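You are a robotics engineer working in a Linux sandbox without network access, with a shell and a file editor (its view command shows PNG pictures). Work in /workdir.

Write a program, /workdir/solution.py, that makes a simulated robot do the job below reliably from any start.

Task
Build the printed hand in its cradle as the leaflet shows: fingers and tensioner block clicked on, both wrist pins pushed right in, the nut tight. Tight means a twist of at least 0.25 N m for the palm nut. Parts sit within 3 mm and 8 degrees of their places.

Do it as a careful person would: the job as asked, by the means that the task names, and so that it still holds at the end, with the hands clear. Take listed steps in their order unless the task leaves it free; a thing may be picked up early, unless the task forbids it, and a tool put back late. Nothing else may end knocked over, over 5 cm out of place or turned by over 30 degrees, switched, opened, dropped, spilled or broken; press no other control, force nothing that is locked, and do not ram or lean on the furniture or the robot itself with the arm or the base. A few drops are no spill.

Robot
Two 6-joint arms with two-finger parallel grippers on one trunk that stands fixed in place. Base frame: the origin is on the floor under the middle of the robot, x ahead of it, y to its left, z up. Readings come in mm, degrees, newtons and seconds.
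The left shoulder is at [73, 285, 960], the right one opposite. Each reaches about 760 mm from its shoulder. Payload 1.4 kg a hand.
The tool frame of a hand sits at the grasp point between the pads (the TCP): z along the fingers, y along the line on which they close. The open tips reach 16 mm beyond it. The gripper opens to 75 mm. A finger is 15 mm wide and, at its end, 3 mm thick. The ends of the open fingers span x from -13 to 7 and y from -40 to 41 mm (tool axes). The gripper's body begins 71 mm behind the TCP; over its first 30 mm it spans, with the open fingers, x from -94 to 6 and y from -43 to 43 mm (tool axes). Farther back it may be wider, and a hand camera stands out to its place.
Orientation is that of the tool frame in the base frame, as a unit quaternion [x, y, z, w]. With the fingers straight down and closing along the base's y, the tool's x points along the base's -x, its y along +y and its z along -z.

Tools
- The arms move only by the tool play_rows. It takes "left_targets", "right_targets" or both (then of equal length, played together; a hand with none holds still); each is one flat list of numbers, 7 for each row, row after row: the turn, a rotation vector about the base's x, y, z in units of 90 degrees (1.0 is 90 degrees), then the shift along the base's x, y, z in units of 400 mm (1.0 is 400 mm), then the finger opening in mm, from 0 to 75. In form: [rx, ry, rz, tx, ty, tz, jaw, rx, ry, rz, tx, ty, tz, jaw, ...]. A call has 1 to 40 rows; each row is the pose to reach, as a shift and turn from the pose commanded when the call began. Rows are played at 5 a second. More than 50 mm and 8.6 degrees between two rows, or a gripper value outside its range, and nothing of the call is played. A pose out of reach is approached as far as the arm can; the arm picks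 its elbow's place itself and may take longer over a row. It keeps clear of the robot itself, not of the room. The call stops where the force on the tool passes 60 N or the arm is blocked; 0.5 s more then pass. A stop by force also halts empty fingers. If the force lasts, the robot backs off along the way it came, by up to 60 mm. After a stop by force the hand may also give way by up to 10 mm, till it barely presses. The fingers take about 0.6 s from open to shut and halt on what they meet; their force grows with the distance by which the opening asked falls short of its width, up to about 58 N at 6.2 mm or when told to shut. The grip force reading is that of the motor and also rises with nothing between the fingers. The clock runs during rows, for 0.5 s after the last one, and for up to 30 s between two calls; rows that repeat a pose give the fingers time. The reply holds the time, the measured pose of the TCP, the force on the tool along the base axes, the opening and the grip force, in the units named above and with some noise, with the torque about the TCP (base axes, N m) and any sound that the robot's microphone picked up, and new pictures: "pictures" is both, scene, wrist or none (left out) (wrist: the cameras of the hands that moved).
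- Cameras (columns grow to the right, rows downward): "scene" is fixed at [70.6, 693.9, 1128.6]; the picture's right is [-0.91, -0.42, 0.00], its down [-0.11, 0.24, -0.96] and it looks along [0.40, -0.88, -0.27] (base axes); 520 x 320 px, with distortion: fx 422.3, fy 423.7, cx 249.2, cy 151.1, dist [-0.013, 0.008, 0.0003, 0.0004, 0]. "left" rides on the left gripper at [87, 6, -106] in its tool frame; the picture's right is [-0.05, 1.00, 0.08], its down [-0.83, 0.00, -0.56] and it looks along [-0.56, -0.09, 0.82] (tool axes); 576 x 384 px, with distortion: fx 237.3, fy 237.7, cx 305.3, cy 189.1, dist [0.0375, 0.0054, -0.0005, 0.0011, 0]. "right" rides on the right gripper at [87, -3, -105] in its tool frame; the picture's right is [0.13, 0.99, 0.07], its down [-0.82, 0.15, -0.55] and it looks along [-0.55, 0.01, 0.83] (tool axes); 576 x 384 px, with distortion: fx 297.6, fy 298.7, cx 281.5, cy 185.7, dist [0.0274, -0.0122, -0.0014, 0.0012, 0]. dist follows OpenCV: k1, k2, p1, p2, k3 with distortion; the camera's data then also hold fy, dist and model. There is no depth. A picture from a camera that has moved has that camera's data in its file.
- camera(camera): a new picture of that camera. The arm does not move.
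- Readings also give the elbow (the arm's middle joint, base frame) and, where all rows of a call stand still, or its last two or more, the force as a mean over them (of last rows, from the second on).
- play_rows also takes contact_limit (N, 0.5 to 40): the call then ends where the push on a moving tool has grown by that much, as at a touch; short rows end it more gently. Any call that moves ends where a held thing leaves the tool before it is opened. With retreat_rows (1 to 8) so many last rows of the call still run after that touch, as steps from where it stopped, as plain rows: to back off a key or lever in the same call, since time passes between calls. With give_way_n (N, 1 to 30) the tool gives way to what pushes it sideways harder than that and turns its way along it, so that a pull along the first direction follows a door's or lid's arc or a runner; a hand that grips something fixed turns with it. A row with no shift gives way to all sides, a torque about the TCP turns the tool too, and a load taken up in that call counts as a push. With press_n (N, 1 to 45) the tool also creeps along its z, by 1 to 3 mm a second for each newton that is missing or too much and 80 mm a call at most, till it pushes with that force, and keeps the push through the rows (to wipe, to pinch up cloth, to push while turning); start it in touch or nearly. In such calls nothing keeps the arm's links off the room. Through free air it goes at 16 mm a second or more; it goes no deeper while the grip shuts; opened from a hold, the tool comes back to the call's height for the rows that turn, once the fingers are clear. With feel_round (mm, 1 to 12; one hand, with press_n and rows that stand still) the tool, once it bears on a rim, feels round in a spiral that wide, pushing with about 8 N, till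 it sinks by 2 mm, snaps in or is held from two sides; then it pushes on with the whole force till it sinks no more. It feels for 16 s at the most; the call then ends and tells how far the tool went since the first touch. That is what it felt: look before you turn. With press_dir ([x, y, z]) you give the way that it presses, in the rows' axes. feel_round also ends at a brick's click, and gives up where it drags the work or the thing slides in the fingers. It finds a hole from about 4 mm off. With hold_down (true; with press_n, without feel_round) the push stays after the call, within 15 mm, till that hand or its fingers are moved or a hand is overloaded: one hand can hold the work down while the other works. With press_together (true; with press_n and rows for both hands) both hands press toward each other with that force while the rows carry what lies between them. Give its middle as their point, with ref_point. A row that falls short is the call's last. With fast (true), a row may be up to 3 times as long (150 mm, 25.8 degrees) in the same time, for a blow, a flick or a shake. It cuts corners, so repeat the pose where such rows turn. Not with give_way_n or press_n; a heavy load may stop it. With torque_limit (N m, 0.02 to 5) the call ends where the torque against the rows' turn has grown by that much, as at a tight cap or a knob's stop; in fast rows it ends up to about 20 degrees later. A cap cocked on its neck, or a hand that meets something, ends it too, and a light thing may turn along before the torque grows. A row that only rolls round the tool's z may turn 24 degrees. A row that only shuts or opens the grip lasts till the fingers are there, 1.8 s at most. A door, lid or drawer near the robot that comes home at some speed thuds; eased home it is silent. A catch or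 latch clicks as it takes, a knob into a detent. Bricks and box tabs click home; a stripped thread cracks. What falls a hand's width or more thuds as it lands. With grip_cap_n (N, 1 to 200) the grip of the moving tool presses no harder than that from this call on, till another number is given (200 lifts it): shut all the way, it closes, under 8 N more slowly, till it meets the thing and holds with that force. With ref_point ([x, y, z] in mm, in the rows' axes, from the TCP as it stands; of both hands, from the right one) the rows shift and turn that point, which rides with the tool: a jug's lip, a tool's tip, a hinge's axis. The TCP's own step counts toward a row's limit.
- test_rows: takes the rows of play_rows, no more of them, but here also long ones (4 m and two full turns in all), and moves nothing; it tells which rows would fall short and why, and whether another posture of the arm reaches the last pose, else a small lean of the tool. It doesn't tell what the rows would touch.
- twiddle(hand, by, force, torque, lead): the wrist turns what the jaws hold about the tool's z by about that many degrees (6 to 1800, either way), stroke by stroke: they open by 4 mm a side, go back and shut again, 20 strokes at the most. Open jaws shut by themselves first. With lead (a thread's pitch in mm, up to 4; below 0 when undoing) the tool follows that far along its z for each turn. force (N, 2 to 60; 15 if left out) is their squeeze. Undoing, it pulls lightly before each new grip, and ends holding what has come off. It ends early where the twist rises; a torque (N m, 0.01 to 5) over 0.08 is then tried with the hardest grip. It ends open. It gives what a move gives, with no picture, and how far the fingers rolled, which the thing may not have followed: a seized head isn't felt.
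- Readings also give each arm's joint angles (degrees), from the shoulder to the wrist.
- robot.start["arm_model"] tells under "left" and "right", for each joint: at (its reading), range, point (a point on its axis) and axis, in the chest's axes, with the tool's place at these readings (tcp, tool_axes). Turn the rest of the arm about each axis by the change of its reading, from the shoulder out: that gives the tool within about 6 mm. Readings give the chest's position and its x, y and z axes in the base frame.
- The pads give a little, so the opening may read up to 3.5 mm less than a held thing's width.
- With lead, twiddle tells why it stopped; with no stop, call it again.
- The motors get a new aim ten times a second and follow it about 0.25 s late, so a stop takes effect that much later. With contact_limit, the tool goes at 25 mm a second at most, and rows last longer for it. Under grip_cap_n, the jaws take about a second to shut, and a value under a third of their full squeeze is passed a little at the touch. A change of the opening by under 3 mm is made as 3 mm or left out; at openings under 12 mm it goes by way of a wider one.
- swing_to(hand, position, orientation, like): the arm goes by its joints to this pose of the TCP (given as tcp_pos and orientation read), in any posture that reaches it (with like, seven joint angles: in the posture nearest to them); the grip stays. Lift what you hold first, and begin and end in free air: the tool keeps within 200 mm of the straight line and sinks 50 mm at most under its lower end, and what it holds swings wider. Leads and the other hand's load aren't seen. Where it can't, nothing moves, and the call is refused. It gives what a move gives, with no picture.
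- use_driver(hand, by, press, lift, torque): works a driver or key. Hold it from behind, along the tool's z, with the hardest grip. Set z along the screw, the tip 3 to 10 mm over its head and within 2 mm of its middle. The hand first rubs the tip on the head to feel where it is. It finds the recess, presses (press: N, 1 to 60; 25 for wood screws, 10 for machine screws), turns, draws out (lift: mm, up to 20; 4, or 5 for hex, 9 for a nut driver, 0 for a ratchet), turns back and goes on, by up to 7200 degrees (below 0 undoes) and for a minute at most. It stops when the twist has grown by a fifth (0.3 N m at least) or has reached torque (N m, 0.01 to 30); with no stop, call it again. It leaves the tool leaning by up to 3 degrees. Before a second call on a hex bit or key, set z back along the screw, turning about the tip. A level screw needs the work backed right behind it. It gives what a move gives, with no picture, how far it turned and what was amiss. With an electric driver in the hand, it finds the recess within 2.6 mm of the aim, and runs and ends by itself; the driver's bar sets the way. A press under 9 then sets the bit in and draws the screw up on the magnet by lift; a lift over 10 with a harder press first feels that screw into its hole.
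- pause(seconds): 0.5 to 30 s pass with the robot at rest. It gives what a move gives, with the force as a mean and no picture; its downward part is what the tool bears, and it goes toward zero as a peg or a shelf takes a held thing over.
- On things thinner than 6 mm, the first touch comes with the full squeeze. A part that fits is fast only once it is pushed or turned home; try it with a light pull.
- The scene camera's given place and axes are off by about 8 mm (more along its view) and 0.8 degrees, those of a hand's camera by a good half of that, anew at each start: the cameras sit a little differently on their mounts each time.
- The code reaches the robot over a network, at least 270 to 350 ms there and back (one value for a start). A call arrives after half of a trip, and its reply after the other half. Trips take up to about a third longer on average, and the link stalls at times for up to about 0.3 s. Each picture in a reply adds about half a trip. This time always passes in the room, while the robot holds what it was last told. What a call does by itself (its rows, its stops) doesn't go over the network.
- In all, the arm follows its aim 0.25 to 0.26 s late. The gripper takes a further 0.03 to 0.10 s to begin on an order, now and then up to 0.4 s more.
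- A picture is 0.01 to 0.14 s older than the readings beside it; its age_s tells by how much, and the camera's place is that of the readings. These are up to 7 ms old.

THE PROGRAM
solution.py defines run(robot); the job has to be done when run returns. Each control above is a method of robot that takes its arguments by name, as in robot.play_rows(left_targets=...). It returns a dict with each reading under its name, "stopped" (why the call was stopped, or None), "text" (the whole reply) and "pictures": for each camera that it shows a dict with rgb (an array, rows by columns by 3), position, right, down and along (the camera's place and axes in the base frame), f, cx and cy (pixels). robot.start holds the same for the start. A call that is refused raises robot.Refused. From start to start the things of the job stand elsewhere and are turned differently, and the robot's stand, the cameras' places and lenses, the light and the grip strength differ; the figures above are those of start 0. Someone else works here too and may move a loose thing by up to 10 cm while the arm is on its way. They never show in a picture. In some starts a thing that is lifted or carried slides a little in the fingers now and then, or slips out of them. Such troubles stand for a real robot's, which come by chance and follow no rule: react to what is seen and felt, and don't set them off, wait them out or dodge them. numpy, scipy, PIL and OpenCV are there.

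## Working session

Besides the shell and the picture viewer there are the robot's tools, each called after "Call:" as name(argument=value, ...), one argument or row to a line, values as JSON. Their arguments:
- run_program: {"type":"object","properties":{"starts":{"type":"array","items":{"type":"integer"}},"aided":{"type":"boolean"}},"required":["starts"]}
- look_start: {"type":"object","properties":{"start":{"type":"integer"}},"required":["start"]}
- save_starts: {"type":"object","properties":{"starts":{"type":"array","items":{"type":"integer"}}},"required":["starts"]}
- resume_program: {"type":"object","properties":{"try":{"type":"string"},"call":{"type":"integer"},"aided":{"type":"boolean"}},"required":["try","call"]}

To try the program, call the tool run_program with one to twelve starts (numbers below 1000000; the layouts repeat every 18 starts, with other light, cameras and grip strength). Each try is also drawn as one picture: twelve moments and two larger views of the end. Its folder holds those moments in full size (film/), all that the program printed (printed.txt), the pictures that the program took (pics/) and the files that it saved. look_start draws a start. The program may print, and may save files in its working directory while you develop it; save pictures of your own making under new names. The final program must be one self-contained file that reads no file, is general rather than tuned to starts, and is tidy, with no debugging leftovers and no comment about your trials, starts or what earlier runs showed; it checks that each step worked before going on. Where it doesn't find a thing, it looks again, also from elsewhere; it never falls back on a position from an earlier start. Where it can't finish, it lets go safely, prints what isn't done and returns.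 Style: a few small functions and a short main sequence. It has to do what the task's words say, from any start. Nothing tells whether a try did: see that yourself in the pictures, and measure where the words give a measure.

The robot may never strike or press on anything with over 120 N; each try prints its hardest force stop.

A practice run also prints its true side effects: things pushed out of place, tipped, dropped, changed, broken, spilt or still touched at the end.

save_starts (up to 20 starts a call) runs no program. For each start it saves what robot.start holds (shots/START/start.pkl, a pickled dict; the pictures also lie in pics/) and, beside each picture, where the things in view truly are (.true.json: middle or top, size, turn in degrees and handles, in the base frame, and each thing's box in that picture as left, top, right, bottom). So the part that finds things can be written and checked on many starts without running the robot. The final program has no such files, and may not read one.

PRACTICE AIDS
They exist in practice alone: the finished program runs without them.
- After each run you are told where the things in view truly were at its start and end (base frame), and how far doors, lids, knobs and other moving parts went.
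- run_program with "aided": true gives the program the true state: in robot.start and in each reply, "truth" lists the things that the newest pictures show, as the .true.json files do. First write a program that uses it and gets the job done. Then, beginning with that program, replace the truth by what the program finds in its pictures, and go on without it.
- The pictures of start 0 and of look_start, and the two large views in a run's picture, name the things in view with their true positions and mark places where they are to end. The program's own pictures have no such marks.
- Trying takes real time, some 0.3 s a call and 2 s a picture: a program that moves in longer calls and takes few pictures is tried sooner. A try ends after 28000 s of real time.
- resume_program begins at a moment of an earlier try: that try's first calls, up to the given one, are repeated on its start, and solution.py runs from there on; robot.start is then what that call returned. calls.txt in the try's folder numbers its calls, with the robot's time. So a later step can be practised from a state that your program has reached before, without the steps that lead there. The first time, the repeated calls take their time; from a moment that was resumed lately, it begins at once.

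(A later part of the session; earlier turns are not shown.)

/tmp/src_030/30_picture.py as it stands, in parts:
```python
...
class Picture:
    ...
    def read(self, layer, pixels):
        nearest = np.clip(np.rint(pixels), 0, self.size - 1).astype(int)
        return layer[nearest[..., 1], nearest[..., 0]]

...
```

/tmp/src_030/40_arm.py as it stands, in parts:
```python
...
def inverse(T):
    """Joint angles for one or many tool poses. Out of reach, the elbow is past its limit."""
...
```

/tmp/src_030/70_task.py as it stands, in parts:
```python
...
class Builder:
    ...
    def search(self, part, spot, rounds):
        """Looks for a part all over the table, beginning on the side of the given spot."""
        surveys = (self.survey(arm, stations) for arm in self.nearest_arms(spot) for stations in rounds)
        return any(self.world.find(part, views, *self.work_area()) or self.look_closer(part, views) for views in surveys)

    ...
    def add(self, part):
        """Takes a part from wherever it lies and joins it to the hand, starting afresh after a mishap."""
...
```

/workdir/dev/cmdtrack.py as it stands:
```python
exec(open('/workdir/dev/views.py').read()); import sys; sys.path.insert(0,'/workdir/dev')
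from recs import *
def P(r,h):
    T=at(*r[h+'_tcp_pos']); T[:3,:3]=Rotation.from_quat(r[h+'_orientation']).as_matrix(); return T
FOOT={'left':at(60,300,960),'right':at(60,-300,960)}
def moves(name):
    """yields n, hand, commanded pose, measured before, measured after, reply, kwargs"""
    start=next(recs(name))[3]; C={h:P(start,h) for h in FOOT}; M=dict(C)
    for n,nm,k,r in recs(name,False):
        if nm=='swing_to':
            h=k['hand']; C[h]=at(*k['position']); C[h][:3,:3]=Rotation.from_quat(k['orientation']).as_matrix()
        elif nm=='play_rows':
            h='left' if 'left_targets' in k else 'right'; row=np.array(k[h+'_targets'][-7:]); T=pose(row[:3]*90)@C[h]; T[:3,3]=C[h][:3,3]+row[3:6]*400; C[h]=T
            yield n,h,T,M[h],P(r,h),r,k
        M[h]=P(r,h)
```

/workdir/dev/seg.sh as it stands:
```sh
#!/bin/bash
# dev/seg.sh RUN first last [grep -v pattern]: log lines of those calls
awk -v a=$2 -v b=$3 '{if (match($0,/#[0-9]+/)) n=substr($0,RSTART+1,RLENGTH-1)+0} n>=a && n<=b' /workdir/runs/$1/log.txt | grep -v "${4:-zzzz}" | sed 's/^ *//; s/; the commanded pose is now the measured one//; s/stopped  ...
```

```bash
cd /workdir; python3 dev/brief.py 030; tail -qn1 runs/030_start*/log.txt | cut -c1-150
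```

```text
36:  | 47 palmL. | 75 gl+LBBUF < did not click>+LBBs. | 226 yl?+LBBUF < did not click>+LBBUF < did not click>+LBBUF < did not click>+LBBUF < did not click>++LBs. | 622 ol+Ls. | 670 rlLs. | 699 pl+Ls. | 747 gtLs. | 782 ytLBs. | 830 otLBs. | 876 rt+Ls. | 931 pt?+?+LLLs. | 1017 tbL. | 1048 coverL. | 1076 nut+Lwwwwwwwwwww. | 1290 cuff+D <e measured one>?+L. | 1374 fwpL. f0.0 | 1405 swpL. f0.8 s0.0 | 1437 tbLBs. f0.2 s0.2
37:  | 41 palm+D(thud) <e measured one>?+L. | 118 glLBBs. | 169 yl+sL. | 215 olLs. | 252 rlLs. | 286 plsL. | 315 gtLs. | 351 yt?++LBBUF < did not click>+LBBUF < did not click>+LBBUF < did not click>+LBBUF < did not click>++LLBBUF < did not click> FAIL | 825 ot+LBBUF < did not click>+LBBUF < did not click>+LBBUF < did not click>+LBBUF < did not click>++LBBUF < did not click> FAIL | 1276 rt+LBBUF < did not click>+LBs. | 1417 ptLs. | 1447 tb+L. | 1495 coverL. | 1526 nutLwwwwwwwwwwwwww. | 1805 cuff <he grip missed>+ <he grip missed>++L. | 1876 fwp+LL. f-0.2 | 1942 swp?+? <nd was held up>?++L. f1.2 s0.2 | 2171 tb?+?LBs. f1.5 s1.0
38:  | 47 palmL. | 80 gl+?+Ls. | 139 ylsL. | 167 olsL. | 193 rl+sL. | 242 plsL. | 267 gt+Ls. | 319 yt+Ls. | 373 otLBs. | 414 rtLs. | 443 pt+?+?+?++Ls. | 551 tbL. | 580 coverL. | 608 nutLwwwwwwwwwww. | 798 cuffL. | 830 fwpL. f0.2 | 859 swpL. f0.2 s1.8t f1.0 s-0.2 | 904 tbLBs. f1.0 s-0.2
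39:  | 47 palmL. | 80 glLBs. | 121 yl?+LBs. | 185 olLs. | 213 rlLs. | 241 plLs. | 275 gtLs. | 312 ytLBBs. | 374 ot+LBBs. | 459 rtLs. | 492 pt+Ls. | 541 tb?+?+?+?+? <nd was held up>+?+? <nd was held up>+?+?+?+?+L. | 714 coverL. | 742 nutLwwwwwww. | 874 cuff+LL. | 944 fwpL. f-0.5 | 977 swpL. f0.0 s1.0 | 1010 tb+LBs. f0.5 s2.2t f1.0 s-0.2
41:  | 40 palmL. | 66 gl+LBBUF < did not click>+LBBUF < did not click>+LBBUF < did not click>+LBs. | 357 ylLs. | 388 olLssBBB. | 459 rlLs. | 492 pl+Ls. | 544 gt+Ls. | 602 yt+Ls. | 646 otLs. | 674 rtLs. | 707 pt+Ls. | 754 tbL. | 784 coverL. | 822 nutLwwwwwwwwww. | 1011 cuff+L. | 1071 fwpL. f1.5 | 1106 swp+L. f2.8 s0.5t f0.0 s1.0 | 1175 tbLBs. f0.8 s1.5
43:  | 40 palmL. | 70 glLBBs. | 132 yl+LLBs. | 211 olLs. | 245 rlLs. | 273 plLs. | 316 gt+LBBUF < did not click>+LBBUF < did not click>++LBBUF < did not click>++LBBUF < did not click>++LBBUF < did not click> FAIL | 856 yt+LBs. | 929 ot+LBs. | 1005 rt+Ls. | 1058 pt+Ls. | 1111 tbL. | 1145 coverL. | 1176 nut+Lwwwwwwwwww. | 1388 cuff+L. | 1436 fwpL. f-0.2 | 1464 swpL. f1.8 s1.8t f0.2 s1.8t f0.5 s0.5 | 1532 tbLBs. f0.8 s0.2
44:  | 41 palm+L. | 86 gl?+?+?+LBBUF < did not click>+LBBs. | 252 ylLBs. | 299 ol+LssBBB. | 388 rl+Ls. | 443 pl+Ls. | 491 gt+Ls. | 537 ytLs. | 566 ot+Ls. | 618 rt+Ls. | 673 pt+Ls. | 721 tbL. | 754 coverL. | 781 nutLwwwwwwwwwww. | 1009 cuff+L. | 1059 fwpL. f-0.5 | 1091 swp+L. f1.0 s0.2 | 1145 tbLBs. f1.0 s0.5t f2.2 s2.0t f0.2 s2.0t f0.2 s-0.5
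46:  | 41 palmL. | 76 glLBBUF < did not click>+LBBUF < did not click>+LBBUF < did not click>+LBBUF < did not click>++LBBUF < did not click> FAIL | 486 yl+LBBUF < did not click>+LBBUF < did not click>+LBBUF < did not click>+LBBs. | 795 olLs. | 826 rl+Ls. | 878 pl+Ls. | 927 yt+LBs. | 1006 ot?+?++Ls. | 1063 rtLs. | 1095 pt+Ls. | 1147 tbL. | 1180 coverL. | 1208 nutLwwwwwwwww. | 1373 cuffL. | 1404 fwp+L. f2.5t f0.5 | 1476 swp+L. f1.5 s1.0 | 1522 tbLBs. f1.5 s1.2
47:  | 41 palmL. | 71 glLBs. | 120 yl+?+sL. | 183 ol+sL. | 233 rl+Ls. | 282 pl+sL. | 338 gtL(pop)(thud)B(pop)BsBsB(pop)B(pop)BB?? <he grip missed>?+++LLLLLL < did not go in>+LBBBBsBBB?? <he grip missed>?++LBB?? <he grip missed>?++LLBB?? <he grip missed> FAIL | 1035 yt+LLLLBB??? <he grip missed>?++++?++LLLLLL < did not go in>+LBB??? <he grip missed>?+?+?+?+?+?+?+?+? <d not be taken>? <not be reached> FAIL <not be reached>? <not be reached> <not be reached> <not be reached> <not be reached> FAIL <not be reached>? <not be reached> <not be reached> <not be reached> <not be reached> FAIL | 1589 pt+LLLLLsL. | 1736 tb+LLLLLL < did not go in>+LLLLLL < did not go in>+LLLLLL < did not go in>+LLLLLL < did not go in>+LLLLLL < did not go in> FAIL | 2278 cover ENOUGH Error
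48:  | 42 palm++L. | 121 glLLLLLLBs. | 241 yl+LBs. | 309 ol?+sL. | 353 rl+Ls. | 404 plLs. | 440 gtLs. | 475 yt+Ls. | 523 ot+LsL. | 591 rtLs. | 630 ptLs. | 665 tb+L. | 718 cover <he grip missed>?+ <he grip missed>?+ <he grip missed>?++L. | 842 nut+LLLwwwwwwwwww. | 1089 cuff+L. | 1144 fwp+LLL. f1.8t f-0.5 | 1250 swp+L. f2.5 s1.5t f-0.2 s1.8t f0.0 s0.0 | 1343 tb?+?LBs. f0.2 s0.2
The hand is built.
Not done: yellow tip, orange tip
The hand is built.
The hand is built.
The hand is built.
Not done: green tip
The hand is built.
Not done: green link, green tip
ENOUGH Error
The hand is built.
```

```bash
cd /workdir && W=130 dev/seg.sh 030_start46 76 250 "confirm\|hold w" | head -60; echo ======; W=130 dev/seg.sh 030_start41 66 357 "confirm\|hold w" | tail -42
```

```text
#76 RESULT palm e=0.63 c=0.74 lat 1.9 ray -1.8 rot 0.6 [0.1 -0.4 -0.0 1.1 0.2 0.3] | true [-0.6 0.3 1.2] -84 0
#76 FAST palm True real=355
#76 t=60 PLAN green link at [254 -348 744 -82 0] right cost 4 w 17 lean 6  
#96 LOWER green link [-0.4 -0.5 -0.2 -0.6 -0.6 1.5] base [0.1 -0.4 0.3 -0.1 0.3 0.3]
#97 press 12 [-2 -0 14] [0.06 0.17 0.01] [0.1 -0.2 0.2 0.1 -1.4 3.3]
#102 RESULT green link e=0.50 c=0.66 lat 2.8 ray -1.6 rot 1.6 [0.0 -0.1 -0.4 1.3 -0.1 0.1] | true [-1.3 -1.2 0.3] -84 0
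#102 BRIDGE right [40] [-2 48 62 68 -9 -85]
#111 press 25 [2 -1 24] [-0.14 0.02 0.06] [-1.5 -0.0 0.2 0.6 4.6 6.5]
#112 press 40 [4 -1 33] [-0.10 0.51 0.01] [-1.8 -0.3 0.3 2.0 6.9 13.0]
#113 press 52 [1 -2 42] [-0.15 0.42 -0.01] [-2.0 -0.8 0.2 1.5 5.4 15.8]
#114 press 60 [-2 -2 50] [-0.04 0.95 -0.02] [-1.6 -1.1 -0.1 1.3 4.1 17.2]
#116 BRIDGE right [40] [-8 48 63 70 9 90]
#126 press 25 [1 -1 25] [0.08 -0.23 -0.02] [1.4 -0.4 -0.3 0.4 -4.3 6.6]
#127 press 40 [5 -1 32] [0.08 -0.24 0.01] [1.8 -0.5 -0.1 1.1 -6.4 13.1]
#128 press 52 [1 -1 42] [0.17 -0.23 0.00] [1.7 -0.5 -0.0 0.2 -5.2 15.7]
#129 press 60 [2 0 49] [0.10 -0.11 0.02] [1.7 -0.5 0.1 0.8 -4.1 17.4]
#147 TUG green link False
green link: it did not click
#150 t=65 PLAN green link at [513 -345 765 -6 1] right cost 5 w 17 lean 30  
#173 LOWER green link [-0.1 -0.7 0.2 1.3 -1.0 0.8] base [0.2 0.2 -0.8 0.6 -0.0 0.7]
#174 press 12 [0 1 12] [0.03 0.12 -0.01] [0.1 0.5 0.1 3.3 -0.5 1.6]
#179 RESULT green link e=0.60 c=0.53 lat 4.1 ray -2.1 rot 0.4 [-0.0 0.1 0.4 1.5 -0.8 0.2] | true [-0.9 -0.6 0.1] -84 0
#179 BRIDGE right [40] [-8 48 63 70 9 91]
#191 press 25 [5 -2 25] [0.06 -0.19 0.01] [1.2 -0.2 -0.2 -0.4 -3.7 6.5]
#192 press 40 [4 -1 32] [0.06 -0.26 -0.01] [1.7 -0.3 -0.1 0.6 -6.1 13.2]
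#193 press 52 [1 -1 42] [0.14 -0.10 0.04] [1.6 -0.5 -0.1 0.8 -4.8 15.7]
#194 press 60 [-1 0 48] [0.12 0.00 -0.02] [1.4 -0.5 0.1 0.8 -3.7 17.5]
#196 BRIDGE right [40] [-8 49 62 71 9 91]
#204 press 25 [2 -1 26] [0.04 -0.27 -0.02] [1.4 -0.2 -0.3 0.0 -4.0 6.8]
#205 press 40 [6 -1 33] [0.02 -0.34 -0.03] [1.9 -0.6 -0.1 1.1 -6.3 13.2]
#206 press 52 [1 -2 42] [0.09 -0.33 -0.01] [1.7 -0.6 -0.1 0.7 -4.7 15.6]
#207 press 60 [3 -0 48] [0.13 -0.21 0.01] [1.6 -0.6 -0.0 1.1 -3.9 17.4]
#227 TUG green link False
green link: it did not click
#230 t=69 PLAN green link at [513 -346 766 -6 1] right cost 32 w 17 lean 12  
======
#179 LOWER green link [0.0 -0.8 -0.8 0.2 -0.6 0.8] base [0.3 0.1 0.9 0.9 -0.5 0.5]
#180 press 12 [-0 0 12] [-0.03 0.11 0.02] [0.2 0.3 0.2 2.4 -0.9 1.6]
#185 RESULT green link e=0.62 c=0.52 lat 3.3 ray -3.7 rot 1.4 [0.1 0.2 -0.6 1.6 -0.0 0.2] | true [-0.3 0.6 0.6] -87 0
#185 BRIDGE right [38] [-5 47 68 65 -9 -76]
#195 press 25 [4 -0 24] [-0.17 -0.05 0.03] [-1.4 0.1 0.2 1.1 5.1 5.5]
#196 press 40 [2 -1 33] [-0.10 0.10 -0.01] [-1.9 -0.6 0.2 2.0 7.4 11.0]
#197 press 52 [3 -2 42] [-0.21 0.06 0.02] [-1.9 -0.7 0.2 1.5 6.0 13.3]
#198 press 60 [3 -1 50] [-0.19 0.24 0.00] [-1.8 -0.9 0.2 1.6 5.5 14.4]
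#200 BRIDGE right [38] [-4 47 68 65 -9 -77]
#209 press 25 [1 -1 26] [-0.20 -0.06 0.02] [-1.3 0.1 0.2 1.4 5.4 5.4]
#210 press 40 [6 -1 32] [-0.13 -0.03 0.03] [-2.0 -0.4 0.4 2.2 7.9 11.1]
#211 press 52 [-1 0 43] [-0.01 0.06 0.08] [-1.7 -0.6 0.2 2.1 6.5 13.1]
#212 press 60 [1 -3 50] [-0.19 0.25 0.04] [-1.7 -1.0 0.1 1.9 5.8 14.2]
#230 TUG green link False
green link: it did not click
#233 t=69 PLAN green link at [492 -357 752 -10 1] right cost 32 w 16 lean 12  
#260 LOWER green link [0.0 -0.6 -0.3 0.5 -0.4 0.4] base [0.1 -0.2 -0.2 0.3 0.2 0.3]
#261 press 12 [3 0 14] [0.06 0.16 -0.01] [0.1 0.2 -0.0 0.4 -1.0 2.3]
#266 RESULT green link e=0.57 c=0.53 lat 2.3 ray -4.8 rot 1.1 [-0.0 -0.0 -0.2 1.2 -0.4 0.1] | true [0.2 0.4 0.7] -88 0
#266 BRIDGE right [38] [-5 47 68 65 -9 -76]
#274 press 25 [5 -0 21] [-0.01 0.22 -0.01] [-0.9 -0.3 0.1 0.5 5.3 4.4]
#275 press 40 [5 -0 34] [-0.08 0.22 0.03] [-1.9 -0.4 0.2 1.6 7.5 11.1]
#276 press 52 [7 -2 43] [-0.05 0.45 0.02] [-1.6 -0.9 0.1 1.2 6.0 12.9]
#277 press 60 [5 -2 52] [-0.04 0.58 0.04] [-1.7 -1.1 0.1 1.2 5.7 14.3]
#279 BRIDGE right [38] [-5 47 68 65 -9 -76]
#288 press 25 [1 -0 25] [-0.15 -0.19 0.06] [-1.7 0.2 0.4 1.0 5.0 5.4]
#289 press 40 [2 -1 34] [-0.11 -0.19 0.05] [-1.9 0.0 0.3 2.6 8.5 11.7]
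#290 press 52 [1 -2 44] [-0.19 0.05 0.07] [-1.9 -0.4 0.1 2.3 6.5 13.5]
#291 press 60 [-3 -1 50] [-0.11 0.11 0.08] [-2.0 -0.6 -0.1 2.2 6.2 15.1]
#309 TUG green link False
green link: it did not click
#312 t=74 PLAN green link at [491 -357 752 -9 1] right cost 35 w 16 lean 30  
#339 LOWER green link [-0.0 -1.0 -0.2 -0.1 -0.7 0.7] base [0.3 0.2 0.5 0.7 -0.2 0.6]
#340 press 12 [0 0 14] [-0.07 0.16 0.00] [0.1 0.4 -0.0 2.6 -0.3 1.8]
#345 RESULT green link e=0.64 c=0.47 lat 2.9 ray -3.0 rot 0.9 [0.0 0.2 0.1 1.4 -0.3 0.1] | true [0.2 -0.2 0.4] -87 0
#345 BRIDGE right [38] [-5 47 68 65 -9 -76]
#353 press 25 [3 -0 25] [-0.14 -0.16 -0.02] [-1.3 0.2 0.2 1.9 5.3 5.1]
#354 press 40 [4 -1 32] [-0.26 -0.22 -0.01] [-2.1 -0.1 0.4 2.5 8.4 10.9]
#355 play_rows F=[2.1, -1.1, 43.8] w=37.7 heard: snap
#355 press 52 [2 -1 44] [-0.05 0.71 0.00] [-2.0 -0.6 0.2 2.3 6.5 13.4] SNAP
#357 FAST green link True real=744
#357 t=77 PLAN yellow link at [305 -624 733 -125 0] right cost 2 w 16 lean 12  
```

```bash
cd /workdir && cat dev/calls.py; cat dev/snaps.py; cat dev/tcp.py; sed -n 1,140p src/20_shapes.py | grep -n "FINGERS" ; grep -n -A12 "^FINGERS" src/*.py; grep -n -A14 "^def link_solids\|^def tip_solids\|^def palm_solids\|^def fork\|^def cradle_solids" src/20_shapes.py
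```

```text
# python3 dev/calls.py RUN first last [words]: z/force per move, truth of things whose name has one of the words per picture
import pickle,zlib,sys,numpy as np
name,a,b=sys.argv[1],int(sys.argv[2]),int(sys.argv[3]); words=sys.argv[4:]
f=open(f'/workdir/runs/{name}/log.pkl','rb'); n=0; tcp=np.zeros(3)
while n<=b:
    try: z=pickle.load(f)
    except EOFError: break
    if n>=a:
        nm,kw,r=pickle.loads(zlib.decompress(z))
        if nm=='camera': print(f'\n{n} PIC',r.get('heard',''),[(t['name'][:9],*map(int,t['centre']),int(t['yaw']),t.get('tilt')) for t in r.get('truth',[]) if any(w in t['name'] for w in words) and np.linalg.norm(t['centre']-tcp)<110])
        else:
            h=kw.get('hand') or ('left' if 'left_targets' in kw else 'right'); tcp=np.array(r[h+'_tcp_pos'])
            print(f"{n}:z{tcp[2]:.1f} F{r[h+'_ft_force'][2]:.0f} w{r[h+'_opening']:.0f}{r.get('heard','')}",end=' ')
    n+=1
import sys,re,glob
for f in sorted(sum([glob.glob(f'/workdir/runs/{a}*/log.txt') for a in sys.argv[1:]],[])):
    out=[];low=None;F=0
    for l in open(f):
        if m:=re.search(r'LOWER (\w)\w* (link|tip|block) \[(.*?)\]',l):
            v=m[3].split(); low=f'{m[1]}{m[2][0]}(p{v[1]} x{v[3]} y{v[4]} z{v[5]})'; F=4; s=False
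        if low and (m:=re.search(r'press \d+ \[\S+ \S+ (\S+)\]',l)): F=max(F,int(m[1]))
        if 'heard' in l and 'snap' in l: s=True; last=int(re.search(r'#(\d+)',l)[1])
        if low and 'RESULT' in l: out.append(f'{low}{F}'+('' if s or F==4 else 'NO')); low=None
    if out: print(f.split('/')[-2],*out)
# python3 dev/tcp.py RUN a b : read TCP (cradle frame), force, opening per call; truth of pins at pictures
import sys; sys.path.insert(0,'/workdir/dev')
from recs import *
from scipy.spatial.transform import Rotation as Ro
name,a,b=sys.argv[1],int(sys.argv[2]),int(sys.argv[3]); g=np.array(re.search(r'level \S+ \[(\S+) (\S+) (\S+) (\S+)',text(name)).groups(),float); c=g[:3]; R=Ro.from_euler('z',-g[3],degrees=True)
for n,nm,kw,r in recs(name):
    if n>b: break
    if n<a: continue
    if nm=='camera':
        o=[(t['name'].split()[-1],*R.apply(t['centre']-c),t.get('tilt')) for t in r.get('truth',[]) if t['name'].split()[-1] in ('pin','cuff','palm') and np.linalg.norm(t['centre']-c)<130]
        print(n,'   ',' | '.join('%s %.0f %.0f %.0f/%s'%x for x in sorted(o,key=lambda x:(x[0],x[2]))))
    else:
        h=kw.get('hand') or ('left' if 'left_targets' in kw else 'right'); Q=Ro.from_quat(r[h+'_orientation'])
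        print(n,'%.1f %.1f %.1f'%tuple(R.apply(r[h+'_tcp_pos']+Q.apply((-2,0,8))-c)),'F %.0f %.0f %.0f'%tuple(R.apply(r[h+'_ft_force'])),'w%.0f'%r[h+'_opening'])
5:FINGERS = {  # knuckle, length of the link, of the tip, and of the cradle's rest
71:    for colour, (knuckle, *_) in FINGERS.items():
100:            + [(moved(knuckle, box(-28, rest, -9.9, 9.9, -13.9, 0)), 'rest') for knuckle, _, _, rest in FINGERS.values()]
src/20_shapes.py:5:FINGERS = {  # knuckle, length of the link, of the tip, and of the cradle's rest
src/20_shapes.py-6-    'green': (at(67.7, -39.1, 0, -12), 38.0, 35.5, 69.5),
src/20_shapes.py-7-    'yellow': (at(75.0, -13.1, 0, -4), 46.4, 42.3, 84.0),
src/20_shapes.py-8-    'orange': (at(77.1, 13.1, 0, 3), 48.7, 45.8, 89.3),
src/20_shapes.py-9-    'red': (at(71.8, 39.1, 0, 10), 44.1, 42.3, 81.8),
src/20_shapes.py-10-    'purple': (at(22.1, 60.2, 0, 46), 35.7, 33.8, 64.3)}
src/20_shapes.py-11-
src/20_shapes.py-12-
src/20_shapes.py-13-def finger_section(x, width=8.2, height=18.1):
src/20_shapes.py-14-    k = width / 8.2
src/20_shapes.py-15-    return prism(mirrored([(width, 0), (width, height - 2.4 * k), (4.4 * k, height - 0.4 * k), (0, height)], 0), x, x, 0)
src/20_shapes.py-16-
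src/20_shapes.py-17-
28:def fork(x):
29-    cheeks = [(prism(lobe(x - 8.8, x + 7.3, 13.7, 3.9), 4.1 * side, 8.2 * side, 1), 'own') for side in (1, -1)]
30-    return cheeks + [(prism(circle(x, 7.7, 1.8, 12), -4.1, 4.1, 1), 'steel')]
31-
32-
33-def hook():
34-    return [(prism([(-7.3, 10), (-7.3, 12.6), (-3.3, 16.6), (9, 16.6), (9, 10)], -3.7, 3.7, 1), 'own'),
35-            (box(-7.3, -2.7, -3.7, 3.7, 2.3, 10), 'own'), (box(2.7, 9, -3.7, 3.7, 2.3, 10), 'own')]
36-
37-
38-def dot(x, y, radius, top):
39-    return prism(circle(x, y, radius), top - 1, top + 0.1), 'dot'
40-
41-
42-def slab(x, y, height):
--
51:def link_solids(length):
52-    return hook() + finger_body(9, length - 8.8) + fork(length)
53-
54-
55:def tip_solids(length):
56-    seam = finger_section(length - 14.6, 8, 17.2)
57-    cap = np.vstack([seam, finger_section(length - 3.5, 6.8, 14.3), finger_section(length, 4.5, 7.9)])
58-    return hook() + [(np.vstack([finger_section(9), seam]), 'own'), (cap, 'black')]
59-
60-
61:def palm_solids():
62-    solids = [(prism(mirrored([(-12.7, 32.3), (-8.3, 33.54)], 1), 0, 20.7), 'own'),
63-              (box(41.4, 54.1, -47.6, 47.6, 0, 20.7), 'own'),
64-              (prism(mirrored([(-8.3, 28), (41.4, 41.8)], 1), 0, 4.1), 'own'),
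65-              (prism(circle(2.2, 0, 7.4), 4.1, 20.7), 'own'),
66-              (prism(circle(2.2, 0, 3), 20.7, 37.3), 'steel'), (prism(circle(27.7, 0, 3.1), 4.1, 27), 'steel')]
67-    for side in (1, -1):
68-        solids += [(prism(np.array([(-8.3, 28), (-8.3, 33.54), (41.4, 47.6), (41.4, 41.8)]) * (1, side), 0, 20.7), 'own'),
69-                   (prism(lobe(-16.8, -32.6, 23.7, 4.1) + [(-12.7, 0), (-12.7, 20.7)], 26.3 * side, 32.3 * side, 1), 'own'),
70-                   dot(0, 22.2 * side, 4.6, 4.1)]
71-    for colour, (knuckle, *_) in FINGERS.items():
72-        stub = fork(0) + finger_body(-30 if colour == 'purple' else -24, -8.8) + [dot(-12.3, 0, 3.8, 18.1)]
73-        solids += [(moved(knuckle, corners), paint) for corners, paint in stub]
74-    return solids
75-
--
95:def cradle_solids():
96-    return ([(box(-145.5, 135.3, -95.2, 132.5, -19.8, -13.9), 'own'), (box(-104.3, -92.3, 52.2, 124.7, -15, -13.8), 'dot'),
97-             (box(-132, -1.7, -46.8, 46.8, -13.9, 0), 'rest'), (box(-132, -128, -46.8, 46.8, 0, 4.9), 'rest'),
98-             (prism(mirrored([(-1.7, 46.8), (66, 55.6)], 1), -13.9, 0), 'rest'),
99-             (prism(arch(34, 15.5, 37), -113.3, -49.8, 0), 'rest')]
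100-            + [(moved(knuckle, box(-28, rest, -9.9, 9.9, -13.9, 0)), 'rest') for knuckle, _, _, rest in FINGERS.values()]
101-            + [(prism(circle(0, 22.2 * side, 2.7), 0, 8.5), 'steel') for side in (1, -1)])
102-
103-
104-def jaw_solids(side, opening):
105-    """The two fingers of a gripper, in its tool frame."""
106-    sign = 1 if side == 'left' else -1
107-    tip = [(14.2, -6.4, 0, 2.7), (-12.4, -30.2, 1, 7.45)]
108-    solids = [box(-45, 5.7, sign * (opening / 2 - 35.1), sign * (opening / 2 + 3), -69.1, -64.3)]
109-    for way, root in ((sign, [(-49.5, -61.9, 3, 23), (-69.1, -94, 3, 23)]),
```

```bash
cd /workdir && cat > dev/clicks.py <<'E'
# per start: each part's presses: H<max read force>(held) / B[span,j6]<force>, * = snapped
import sys,re,glob
for f in sorted(sum([glob.glob(f'/workdir/runs/{a}*/log.txt') for a in sys.argv[1:]],[])):
    out=[];cur=None;seq=None
    def flush():
        global seq
        if seq: out.append(seq[0]+'/'.join(seq[1][-2:] if seq[2] else seq[1][-1:])+'*'*seq[2])
        seq=None
    early=False
    for l in open(f):
        if 'PLAN' in l: flush(); early=False
        if m:=re.search(r'LOWER (\w)\w* (link|tip|block) ',l):
            flush(); n=m[1]+m[2][0]
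            if n!=cur: out.append('| '+n); cur=n
            seq=['H',[],early]
        elif m:=re.search(r'BRIDGE \w+ \[(\d+)\] \[.* (\S+)\]',l): flush(); seq=[f'B{m[1]}{"+-"[m[2][0]=="-"]}:',[],False]
        elif seq and (m:=re.search(r'press \d+ \[\S+ \S+ (\S+)\]',l)): seq[1].append(m[1])
        elif 'heard' in l and 'snap' in l:
            early=True
            if seq: seq[2]=True
    flush(); print(f.split('/')[-2][9:],*out)
E
python3 dev/clicks.py 030 | cut -c1-900; W=140 dev/seg.sh 030_start47 338 420 | head -50
```

```text
36 | gl H12 B39-:49 B39-:50 H12 B39-:47 B39-:31/42* | yl H13 B49+:51 B49+:52 H14 B49+:49 B49+:52 H14 B49+:51 B49+:49 H14 B49+:50 B49+:50 H11 B49+:25* | ol H11/16* | rl H11* | pl H17/25* | gt H31/40* | yt H41 B60+:31/44* | ot H41 B62+:32/42* | rt H26/33* | pt H H H32/42* | tb H B9-:32/40*
37 | gl H14 B34-:49 B34-:25* | yl H* | ol H12* | rl H13* | pl H* | gt H18/25* | yt H42 B68-:52 B68+:52 H41 B68-:53 B68+:51 H43 B68+:52 B68-:51 H40 B68-:52 B68+:52 H H42 B68+:53 B68-:51 | ot H43 B71+:51 B71-:52 H42 B71+:52 B71-:51 H44 B71+:51 B71-:51 H42 B71-:52 B71+:52 H43 B71-:52 B71+:52 | rt H42 B66+:52 B66-:51 H40 B66-:34/42* | pt H26/33* | tb H B9-:27/32*
38 | gl H13* | yl H* | ol H* | rl H* | pl H* | gt H13/17* | yt H14* | ot H46 B71+:24* | rt H10/20* | pt H13/20* | tb H B9-:26/32*
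39 | gl H12 B34-:34/43* | yl H13 B43+:34/44* | ol H12/20* | rl H12* | pl H19/27* | gt H27/33* | yt H45 B68-:54 B68-:47/53* | ot H46 B71-:55 B71-:36/47* | rt H28/34* | pt H27/33* | tb H B9-:14*
41 | gl H14 B38-:49 B38-:51 H12 B38-:50 B38-:50 H14 B38-:52 B38-:50 H14 B38-:32/44* | yl H11* | ol H13/19* B38-:52 B47-:50 B50+:51 | rl H13/18* | pl H20/24* | gt H12/20* | yt H14* | ot H12* | rt H12/18* | pt H18/25* | tb H B9-:27/31*
43 | gl H13 B39-:55 B43-:46/54* | yl H H14 B51-:47/55* | ol H17/27* | rl H8/23* | pl H20/31* | gt H44 B65+:55 B66-:56 H45 B66+:55 B66-:55 H49 B66+:56 B66-:55 H45 B66-:55 B66-:58 H45 B66-:57 B66-:57 | yt H46 B60+:23/36* | ot H45 B62+:35/47* | rt H26/36* | pt H11/18* | tb H B9-:12*
44 | gl H15 B37-:48 B37-:47 H12 B37-:48 B37-:42/50* | yl H12 B46-:42/48* | ol H26/32* B37-:49 B46-:49 B49+:51 | rl H25/33* | pl H26/32* | gt H11/18* | yt H14* | ot H10* | rt H8/17* | pt H13/17* | tb H B9-:31/38*
46 | gl H14 B40-:50 B40+:49 H12 B40+:48 B40+:48 H12 B40-:49 B40+:48 H12 B40-:50 B40+:49 H12 B40-:51 B40+:49 | yl H9 B50+:50 B50+:50 H13 B50+:49 B50+:50 H13 B50+:49 B50+:48 H12 B50+:49 B50+:42/49* | ol H17/26* | rl H31/40* | pl H24/31* | yt H42 B49-:42/50* | ot H18/25* | rt H17/26* | pt H16/24* | tb H B9-:25/31*
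47 | gl H14 B60-:21* | yl H* | ol H* | rl H13* | pl H* | gt H40 B60-:43 B51+:22* B58+:24* B51+:49 B66-:53 B42-:27 B42-:29 H H H H H H H35 B60-:40 B51+:0 B54+:30 B47+:35/41* B66-:53 B42-:0 B42-:29 H48 B72-:14 B42-:29 H H45 B42-:25 B42-:29 | yt H H H H44 B56+:19 B56+:26 H H H H H H H45 B57+:20 B57+:26 | pt H H H H H* H*
48 | gl H H H H H H13 B41-:26* | yl H14 B48-:24* | ol H* | rl H14/21* | pl H13* | gt H14/18* | yt H11* | ot H* H* | rt H10* | pt H13/22* | tb H B9+:11*
#338 RESULT purple link e=0.53 c=0.50 lat 1.4 ray -0.1 rot 1.2 [-0.1 -0.1 -0.1 0.5 0.2 0.1] | true [0.4 1.3 -0.8] -95 0
#338 FAST purple link True real=664
#338 t=79 PLAN green tip at [541 374 737 55 1] left cost 9 w 15 lean 30  
#340 confirm True e=0.76 c=0.62 lat 0.4 ray -1.8 rot 2.2 | true [0.3 -0.7 -1.4] -22 0
#343 confirm True e=0.76 c=0.58 lat 0.2 ray -2.3 rot 0.5 | true [0.4 -0.5 -1.4] -22 0
#348 hold w=15.0 e=0.70 c=0.53 lat 0.5 ray 0.2 rot 0.8 [0.4 -0.5 -0.0 -0.7 0.1 -0.3] | true [0.3 -0.8 -1.3] -22 0
#351 hold w=15.0 e=0.63 c=0.53 lat 0.1 ray -1.4 rot 0.9 [1.1 -0.6 -0.2 -0.6 0.3 -0.3] | true [0.1 -0.2 -1.3] -96 1
#357 hold w=15.0 e=0.67 c=0.59 lat 0.0 ray -0.9 rot 0.2 [1.2 -0.7 -0.2 -0.5 0.3 -0.4] | true [-1.0 -0.2 -1.5] -96 1
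#369 hold w=15.0 e=0.75 c=0.57 lat 0.3 ray -0.3 rot 1.5 [1.3 -0.6 -0.1 -0.5 0.2 -0.4] | true [-0.5 0.0 -0.7] -96 1
#369 LOWER green tip [-0.5 0.2 -0.2 -1.6 -0.2 0.6] base [0.3 0.3 -0.9 0.4 0.2 0.2]
#370 press 12 [-5 2 14] [-0.01 -0.09 0.03] [0.0 0.9 0.1 2.1 -0.3 0.4]
#371 press 22 [-3 0 20] [0.01 -0.20 0.02] [0.0 1.2 -0.1 6.0 1.7 1.9]
#372 press 32 [-3 1 26] [-0.07 -0.22 0.00] [0.0 1.5 0.1 11.4 0.1 7.9]
#373 press 42 [-8 3 35] [-0.05 -0.03 -0.01] [0.1 1.4 0.0 10.7 -0.1 10.3]
#374 play_rows F=[-8.8, 5.5, 39.5] w=15.7 heard: pop
#374 press 52 [-9 6 40] [0.59 -0.55 0.15] [1.1 -7.4 0.1 -11.2 -6.1 43.8] POP
#376 play_rows F=[3.9, -1.4, -2.1] w=21.0 heard: thud
#379 RESULT green tip e=0.22 c=0.03 lat 15.1 ray 1.4 rot 2.3 [0.0 0.0 0.0 -0.0 0.0 0.0] | true [35.0 -40.4 -22.9] 109 90
#379 BRIDGE left [60] [-24 62 41 60 -27 -49]
#389 press 25 [-3 2 23] [-0.75 -0.59 -0.01] [-1.2 -0.1 1.7 6.1 4.7 2.5]
#390 press 40 [-5 -2 35] [-0.75 -0.60 -0.01] [-1.3 0.2 1.7 8.9 3.9 7.6]
#391 play_rows F=[-8.1, 1.7, 42.3] w=59.5 heard: pop
#391 press 52 [-8 2 42] [-1.09 -0.83 -0.11] [-1.0 -0.3 1.4 8.5 1.7 10.3] POP
#392 press 60 [-6 -1 43] [-0.88 -0.65 -0.06] [-0.8 -1.4 1.4 7.1 0.0 11.6] POP
#394 BRIDGE left [51] [-14 63 41 61 29 51]
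#406 play_rows F=[0.0, 2.5, 21.8] w=51.8 heard: snap, pop
#406 press 25 [0 2 22] [-0.06 -0.31 -0.29] [1.9 -0.1 -2.7 8.4 -6.9 4.7] SNAP POP
#408 BRIDGE left [58] [-12 60 47 56 27 47]
#419 play_rows F=[-1.5, 1.5, 24.3] w=58.4 heard: snap
#419 press 25 [-2 2 24] [0.51 -1.06 -0.19] [0.9 1.9 -0.3 13.4 -3.9 6.0] SNAP POP
```

```bash
cd /workdir; python3 dev/calls.py 030_start41 176 232 link palm | cut -c1-400; cat dev/hybrid.py; cat dev/x_bridge.py; cat dev/recs.py
```

```text
176:z777.8 F2 w15 177:z775.3 F3 w15 178:z774.1 F6 w15 
179 PIC  [('printed p', 449, -309, 772, -86, 1), ('finger li', 510, -358, 762, -87, 0)]
180:z771.5 F12 w15 181:z775.9 F0 w15 182:z776.4 F-2 w21 183:z825.7 F-2 w21 184:z826.8 F-2 w75 
185 PIC  [('printed p', 448, -309, 771, -86, 0), ('finger li', 510, -358, 762, -87, 0)]
186:z826.8 F-1 w38 187:z821.5 F2 w38 
188 PIC  [('printed p', 448, -309, 771, -86, 0), ('finger li', 510, -358, 762, -87, 0)]
189:z793.3 F1 w38 190:z792.3 F-1 w38 191:z795.0 F-2 w38 192:z792.6 F1 w38 193:z788.8 F1 w38 194:z787.9 F5 w38 195:z782.5 F24 w37 196:z777.0 F33 w37 197:z774.8 F42 w37 198:z773.7 F50 w37 199:z790.8 F-1 w38 200:z834.4 F-1 w38 201:z834.6 F-1 w38 202:z824.6 F1 w38 
203 PIC  [('printed p', 448, -309, 771, -86, 0), ('finger li', 510, -359, 762, -87, 0)]
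204:z793.2 F1 w38 205:z794.0 F0 w38 206:z789.6 F2 w38 207:z788.8 F4 w38 208:z787.8 F7 w38 209:z782.5 F26 w37 210:z776.9 F32 w37 211:z774.8 F43 w37 212:z773.7 F50 w37 213:z790.1 F-2 w38 214:z831.3 F-2 w38 215:z845.7 F2 w75 
216 PIC  [('printed p', 448, -309, 771, -87, 0), ('finger li', 509, -359, 762, -87, 0)]
217:z844.8 F1 w22 218:z791.6 F2 w22 
219 PIC  [('printed p', 448, -309, 771, -87, 0), ('finger li', 509, -359, 762, -87, 0)]
220:z790.3 F0 w22 221:z774.7 F2 w22 222:z774.1 F1 w15 223:z780.2 F-2 w15 
224 PIC  [('printed p', 448, -309, 771, -87, 0), ('finger li', 509, -358, 767, -87, 1)]
225:z772.7 F6 w15 226:z773.9 F2 w15 227:z773.8 F2 w22 228:z824.9 F-2 w22 229:z824.5 F-1 w75 
230 PIC  [('printed p', 449, -309, 771, -87, 0), ('finger li', 509, -360, 762, -89, 0)]
231:z824.5 F-2 w75 232:z846.6 F-2 w75 

class Stop(BaseException): pass
class Hybrid:
    def __init__(s, robot, name, last):
        s.robot, s.Refused, s.f, s.n, s.last, s.live = robot, robot.Refused, open(f'/workdir/runs/{name}/log.pkl', 'rb'), 0, last, False
        s.start = s.next()[2]
    def next(s): return pickle.loads(zlib.decompress(pickle.load(s.f)))
    def __getattr__(s, name):
        def call(**kw):
            if s.live: return getattr(s.robot, name)(**kw)
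            s.n += 1
            if s.n > s.last: s.live = True; raise Stop()
            nm, k, r = s.next(); assert nm == name
            return r
        return call
_run0, _runlog = _run, run
def _run(robot):
    try: _run0(robot)
    except Stop: print('LIVE'); experiment(B)
def _reply(name, n):
    f = open(f'/workdir/runs/{name}/log.pkl', 'rb')
    for _ in range(n + 1): z = pickle.load(f)
    return pickle.loads(zlib.decompress(z))[2]
def _key(r): return np.array(next(iter(r['pictures'].values()))['position'] if 'left_tcp_pos' not in r else r['left_tcp_pos']) + np.array(r.get('right_tcp_pos', 0))
def run(robot): _runlog(Hybrid(robot, *min(RESUME, key=lambda p: norm(_key(_reply(*p)) - _key(robot.start)))))
def snap(b, arm, *words):
    arm.photograph(); print('   PIC', LOG.n, [(t['name'][:9], *map(int, t['centre']), int(t['yaw']), t.get('tilt')) for t in LOG.truth if any(w in t['name'] for w in words) and norm(t['centre'] - arm.tool()[:3, 3]) < 110])

ONLY=('palm','orange','cover','nut','cuff','pin','block')
def run(robot):
    p = robot.start['truth']; left = [t for t in p if 'printed' in t['name']][0]['centre']
    _runlog(Hybrid(robot, *(('015_start25', 95) if left[1] > 0 else ('015_start18', 124) if left[0] > 450 else ('015_start26', 133))))
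def bridges(world, arms, spot, anchors):
    for anchor, arm, side, lean in itertools.product(anchors, arms, (1, -1), range(-18, 49, 6)):
        line = anchor - spot[:3, 3]
        behind = -line @ spot[:3, 0]
        if behind > 30 and norm(line) < 77 and lean:
            T = at(*spot[:3, 3] + line / 2)
            T[:3, 0], T[:3, 1] = unit(np.cross(side * line, -Z)), unit(side * line)
            T[:3, 2] = np.cross(T[:3, 0], T[:3, 1])
            T = T @ pose((0, -lean, 0)) @ at(-5.7 if lean > 0 else 6.4, 0, -14.2)
            q = arm.joints(T)
            if strain(q) < np.inf:
                ahead = lead(q, -30 * behind / (behind - 17) * T[2, :3], moved(inv(T), spot[:3, 3] + line / 3))
                yield strain(q) + strain(q + ahead) + norm(ahead) / 3 + 400 / behind + (lean / 20) ** 2, arm, T, line, lean, ahead
def experiment(b):
    part = b.parts[3]; w = b.world
    spot = b.seat(part) @ w.rescaled(at(24, 0, 18.1))
    anchors = [moved(b.parts[0].pose(), w.scale * np.array([46, y, 20.7])) for y in range(-40, 41, 10)]
    cost, arm, T, line, lean, ahead = min(bridges(w, b.arms, spot, anchors), key=cost_of)
    print('BRIDGE', cost, arm.side, line, lean, ahead, arm.joints(T))
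    b.make_way(arm); arm.sounds = ''
    arm.jaw = norm(line) - 2.7
    arm.travel(at(z=35) @ T); b.doubt_hand(); b.look(arm)
    new = b.seat(part) @ w.rescaled(at(24, 0, 18.1)); T = new @ inv(spot) @ T; spot = new
    arm.settle(at(z=8) @ T, (1, 1, 3)); snap(b, arm, 'palm', 'link')
    for F, s in itertools.product((8, 16, 24, 32, 40, 50, 60), (0.6, 0.35, 0.1)):
        arm.press(T, -F * Z, moved(inv(T), spot[:3, 3] + line * s))
        print(F, s, _f(twist(inv(T) @ arm.tool())), _f(arm.force, 0), _f(arm.torque, 2), arm.sounds, end='')
        snap(b, arm, 'palm', 'link')
        if arm.sounds: break
    arm.press(T, rows=12); arm.glide(at(z=40) @ T); snap(b, arm, 'palm', 'link')
    print('before swing', _f(arm.aim - arm.q - arm.drag), _f(arm.bias))
    P = arm.foot.base @ forward(arm.q); q = arm.q
    arm.note(b.robot.swing_to(hand=arm.side, position=P[:3, 3].tolist(), orientation=Rotation.from_matrix(P[:3, :3]).as_quat().tolist()))
    arm.aim = q
    print('after swing', _f(arm.aim - arm.q))
    for dz in (60, 40, 60):
        arm.glide(at(z=dz) @ T); print(_f(twist(inv(at(z=dz) @ T) @ arm.tool())), _f(arm.bias))
import pickle,zlib,re,sys,numpy as np
def recs(name,pics=None):
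    f=open(f'/workdir/runs/{name}/log.pkl','rb'); n=-1
    while True:
        try: z=pickle.load(f)
        except EOFError: return
        n+=1
        if pics is None or pics==(len(z)>20000): yield (n,*pickle.loads(zlib.decompress(z)))
def text(name): return open(f'/workdir/runs/{name}/log.txt').read()
def scale_of(name): return float(re.search(r'scale (\S+)',text(name))[1])
```

```bash
cd /workdir && cat dev/movedata.py; cat dev/jt.py; cat dev/pics.py | head -30
```

```text
exec(open('/workdir/dev/cmdtrack.py').read())
import os
out={}
for name in sorted(os.listdir('/workdir/runs')):
    if name[:3] not in sys.argv[1:]: continue
    for n,h,C,M0,M1,r,k in moves(name):
        I=inv(FOOT[h])
        out.setdefault((name,h),[]).append(np.r_[n,len(k[h+'_targets'])//7,'grip_cap_n' in k,r[h+'_opening'],inverse(I@M0),inverse(I@C),inverse(I@M1),r[h+'_ft_force']])
pickle.dump({k:np.array(v) for k,v in out.items()},open('/tmp/moves.p','wb'))
# python3 dev/jt.py RUN a b : per move: measured joints, aim - measured, force
exec(open('/workdir/dev/cmdtrack.py').read())
name,a,b=sys.argv[1],int(sys.argv[2]),int(sys.argv[3])
f=lambda v,p=1:'['+' '.join('%.*f'%(p,x) for x in v)+']'
for n,h,C,M0,M1,r,k in moves(name):
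    if n>b: break
    if n>=a:
        qa,q=inverse(inv(FOOT[h])@C),inverse(inv(FOOT[h])@M1)
        print(n,h[0],len(k[h+'_targets'])//7,'q',f(q),'aim-q',f(qa-q),'p',f(M1[:3,3]),'F',f(r[h+'_ft_force'],0),'w%.0f'%r[h+'_opening'],r.get('heard',''),(r['stopped'] or '')[:30])
# python3 dev/pics.py 008_start19 43 65 [-c cols] [-s scale] [--crop l t r b] : pictures of those calls (or the last picture before) -> v/a.png
import sys,pickle,zlib,argparse,cv2,numpy as np
a=argparse.ArgumentParser(); a.add_argument('items',nargs='+'); a.add_argument('-c',type=int,default=3); a.add_argument('-s',type=float,default=1); a.add_argument('--crop',type=int,nargs=4); a.add_argument('-o',default='v/a.png'); a=a.parse_args()
ims=[]; P={}
for it in a.items:
    if '_' in it:
        P={}; f=open(f'/workdir/runs/{it}/log.pkl','rb'); n=0
        while True:
            try: z=pickle.load(f)
            except EOFError: break
            if len(z)>20000: P[n]=z
            n+=1
        continue
    lo,_,hi=it.partition('-')
    for n in ([k for k in P if int(lo)<=k<=int(hi)] if hi else [max(k for k in P if k<=int(lo))]):
        for cam,d in pickle.loads(zlib.decompress(P[n]))[2]['pictures'].items():
            im=np.array(d['rgb'],np.uint8)
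            if a.crop: im=im[a.crop[1]:a.crop[3],a.crop[0]:a.crop[2]]
            im=cv2.resize(im,None,fx=a.s,fy=a.s,interpolation=cv2.INTER_CUBIC if a.s>1 else cv2.INTER_AREA)
            cv2.putText(im,f'{n}{cam[0]}',(2,12),0,.45,(255,0,0),1); ims.append(im)
h=max(i.shape[0] for i in ims); w=max(i.shape[1] for i in ims); c=min(a.c,len(ims))
S=np.zeros((h*((len(ims)+c-1)//c),w*c,3),np.uint8)
for i,im in enumerate(ims): S[i//c*h:i//c*h+im.shape[0],i%c*w:i%c*w+im.shape[1]]=im
cv2.imwrite(a.o,S[...,::-1]); print(len(ims),S.shape)
```

```bash
cd /workdir && grep -n "RESULT yellow tip" runs/030_start37/log.txt | head -1 | cut -c1-60; grep -n "RESULT green tip" runs/030_start43/log.txt | head -1| cut -c1-60; grep -n "RESULT yellow link" runs/030_start36/log.txt | head -1| cut -c1-60; grep -n "RESULT green link" runs/030_start{36,41,44,43}/log.txt | cut -c1-70; python3 dev/pics.py 030_start41 185 188 -s 1.3
```

```text
134:  #415 RESULT yellow tip e=0.64 c=0.88 lat 3.0 ray -2.5 
119:  #376 RESULT green tip e=0.61 c=0.71 lat 4.1 ray -0.9 r
77:  #269 RESULT yellow link e=0.67 c=0.66 lat 3.1 ray -2.7 
runs/030_start36/log.txt:27:  #124 RESULT green link e=0.61 c=0.45 lat
runs/030_start36/log.txt:51:  #199 RESULT green link e=0.60 c=0.32 lat
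runs/030_start41/log.txt:26:  #111 RESULT green link e=0.60 c=0.55 lat
runs/030_start41/log.txt:50:  #185 RESULT green link e=0.62 c=0.52 lat
runs/030_start41/log.txt:74:  #266 RESULT green link e=0.57 c=0.53 lat
runs/030_start41/log.txt:98:  #345 RESULT green link e=0.64 c=0.47 lat
runs/030_start44/log.txt:40:  #149 RESULT green link e=0.57 c=0.58 lat
runs/030_start44/log.txt:64:  #225 RESULT green link e=0.63 c=0.50 lat
runs/030_start43/log.txt:21:  #103 RESULT green link e=0.59 c=0.58 lat
2 (499, 1498, 3)
```

View /workdir/v/a.png

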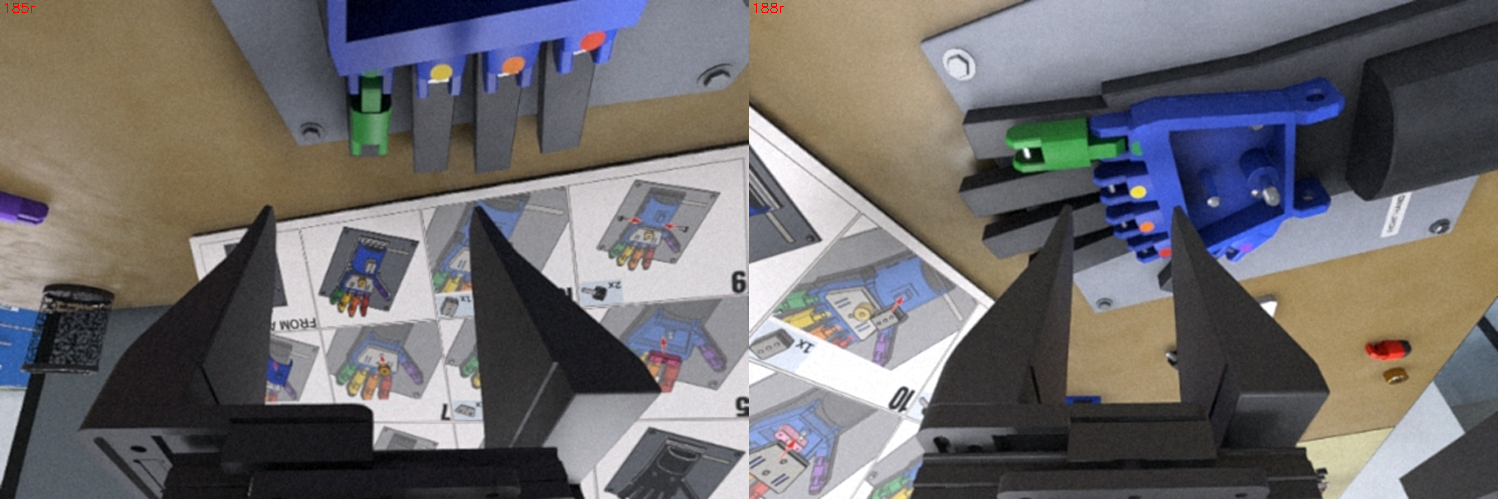

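```bash
cd /workdir && cat > /tmp/flex.py <<'E'
exec(open('/workdir/dev/cmdtrack.py').read())
import re
f=lambda v,p=1:'['+' '.join('%5.*f'%(p,x) for x in v)+']'
rows=[]
for s in (36,37,38,39,41,43,44,46,47,48):
    name=f'030_start{s}'; t=open(f'/workdir/runs/{name}/log.txt').read()
    first={int(n) for n in re.findall(r'#(\d+) press 25 ',t)}; P={int(n):int(F) for n,F in re.findall(r'#(\d+) press (\d+) ',t)}
    q0=None
    for n,h,C,M0,M1,r,k in moves(name):
        I=inv(FOOT[h])
        if n in first: q0=inverse(I@M0); d0=last
        qa,q=inverse(I@C),inverse(I@M1); last=qa-q
        if n not in P: q0=None
        if q0 is not None: rows.append((s,n,P[n],q0,q-q0,qa-q,d0,'snap' in r.get('heard',''),np.array(r[h+'_ft_force']),np.array(r[h+'_wrist_torque'])))
pickle.dump(rows,open('/tmp/flex.p','wb'))
seen=set()
for s,n,F,q0,dq,d,d0,sn,Fr,T in rows:
    if (s,F) in seen or F not in (25,60): continue
    seen.add((s,F)); print(s,n,F,f(q0,0),'dq',f(dq),'aim-q',f(d),'*'*sn)
E
python3 /tmp/flex.py
```

```text
Traceback (most recent call last):
  File "/tmp/flex.py", line 9, in <module>
    for n,h,C,M0,M1,r,k in moves(name):
                           ~~~~~^^^^^^
  File "<string>", line 8, in moves
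TypeError: 'dict' object is not callable
```

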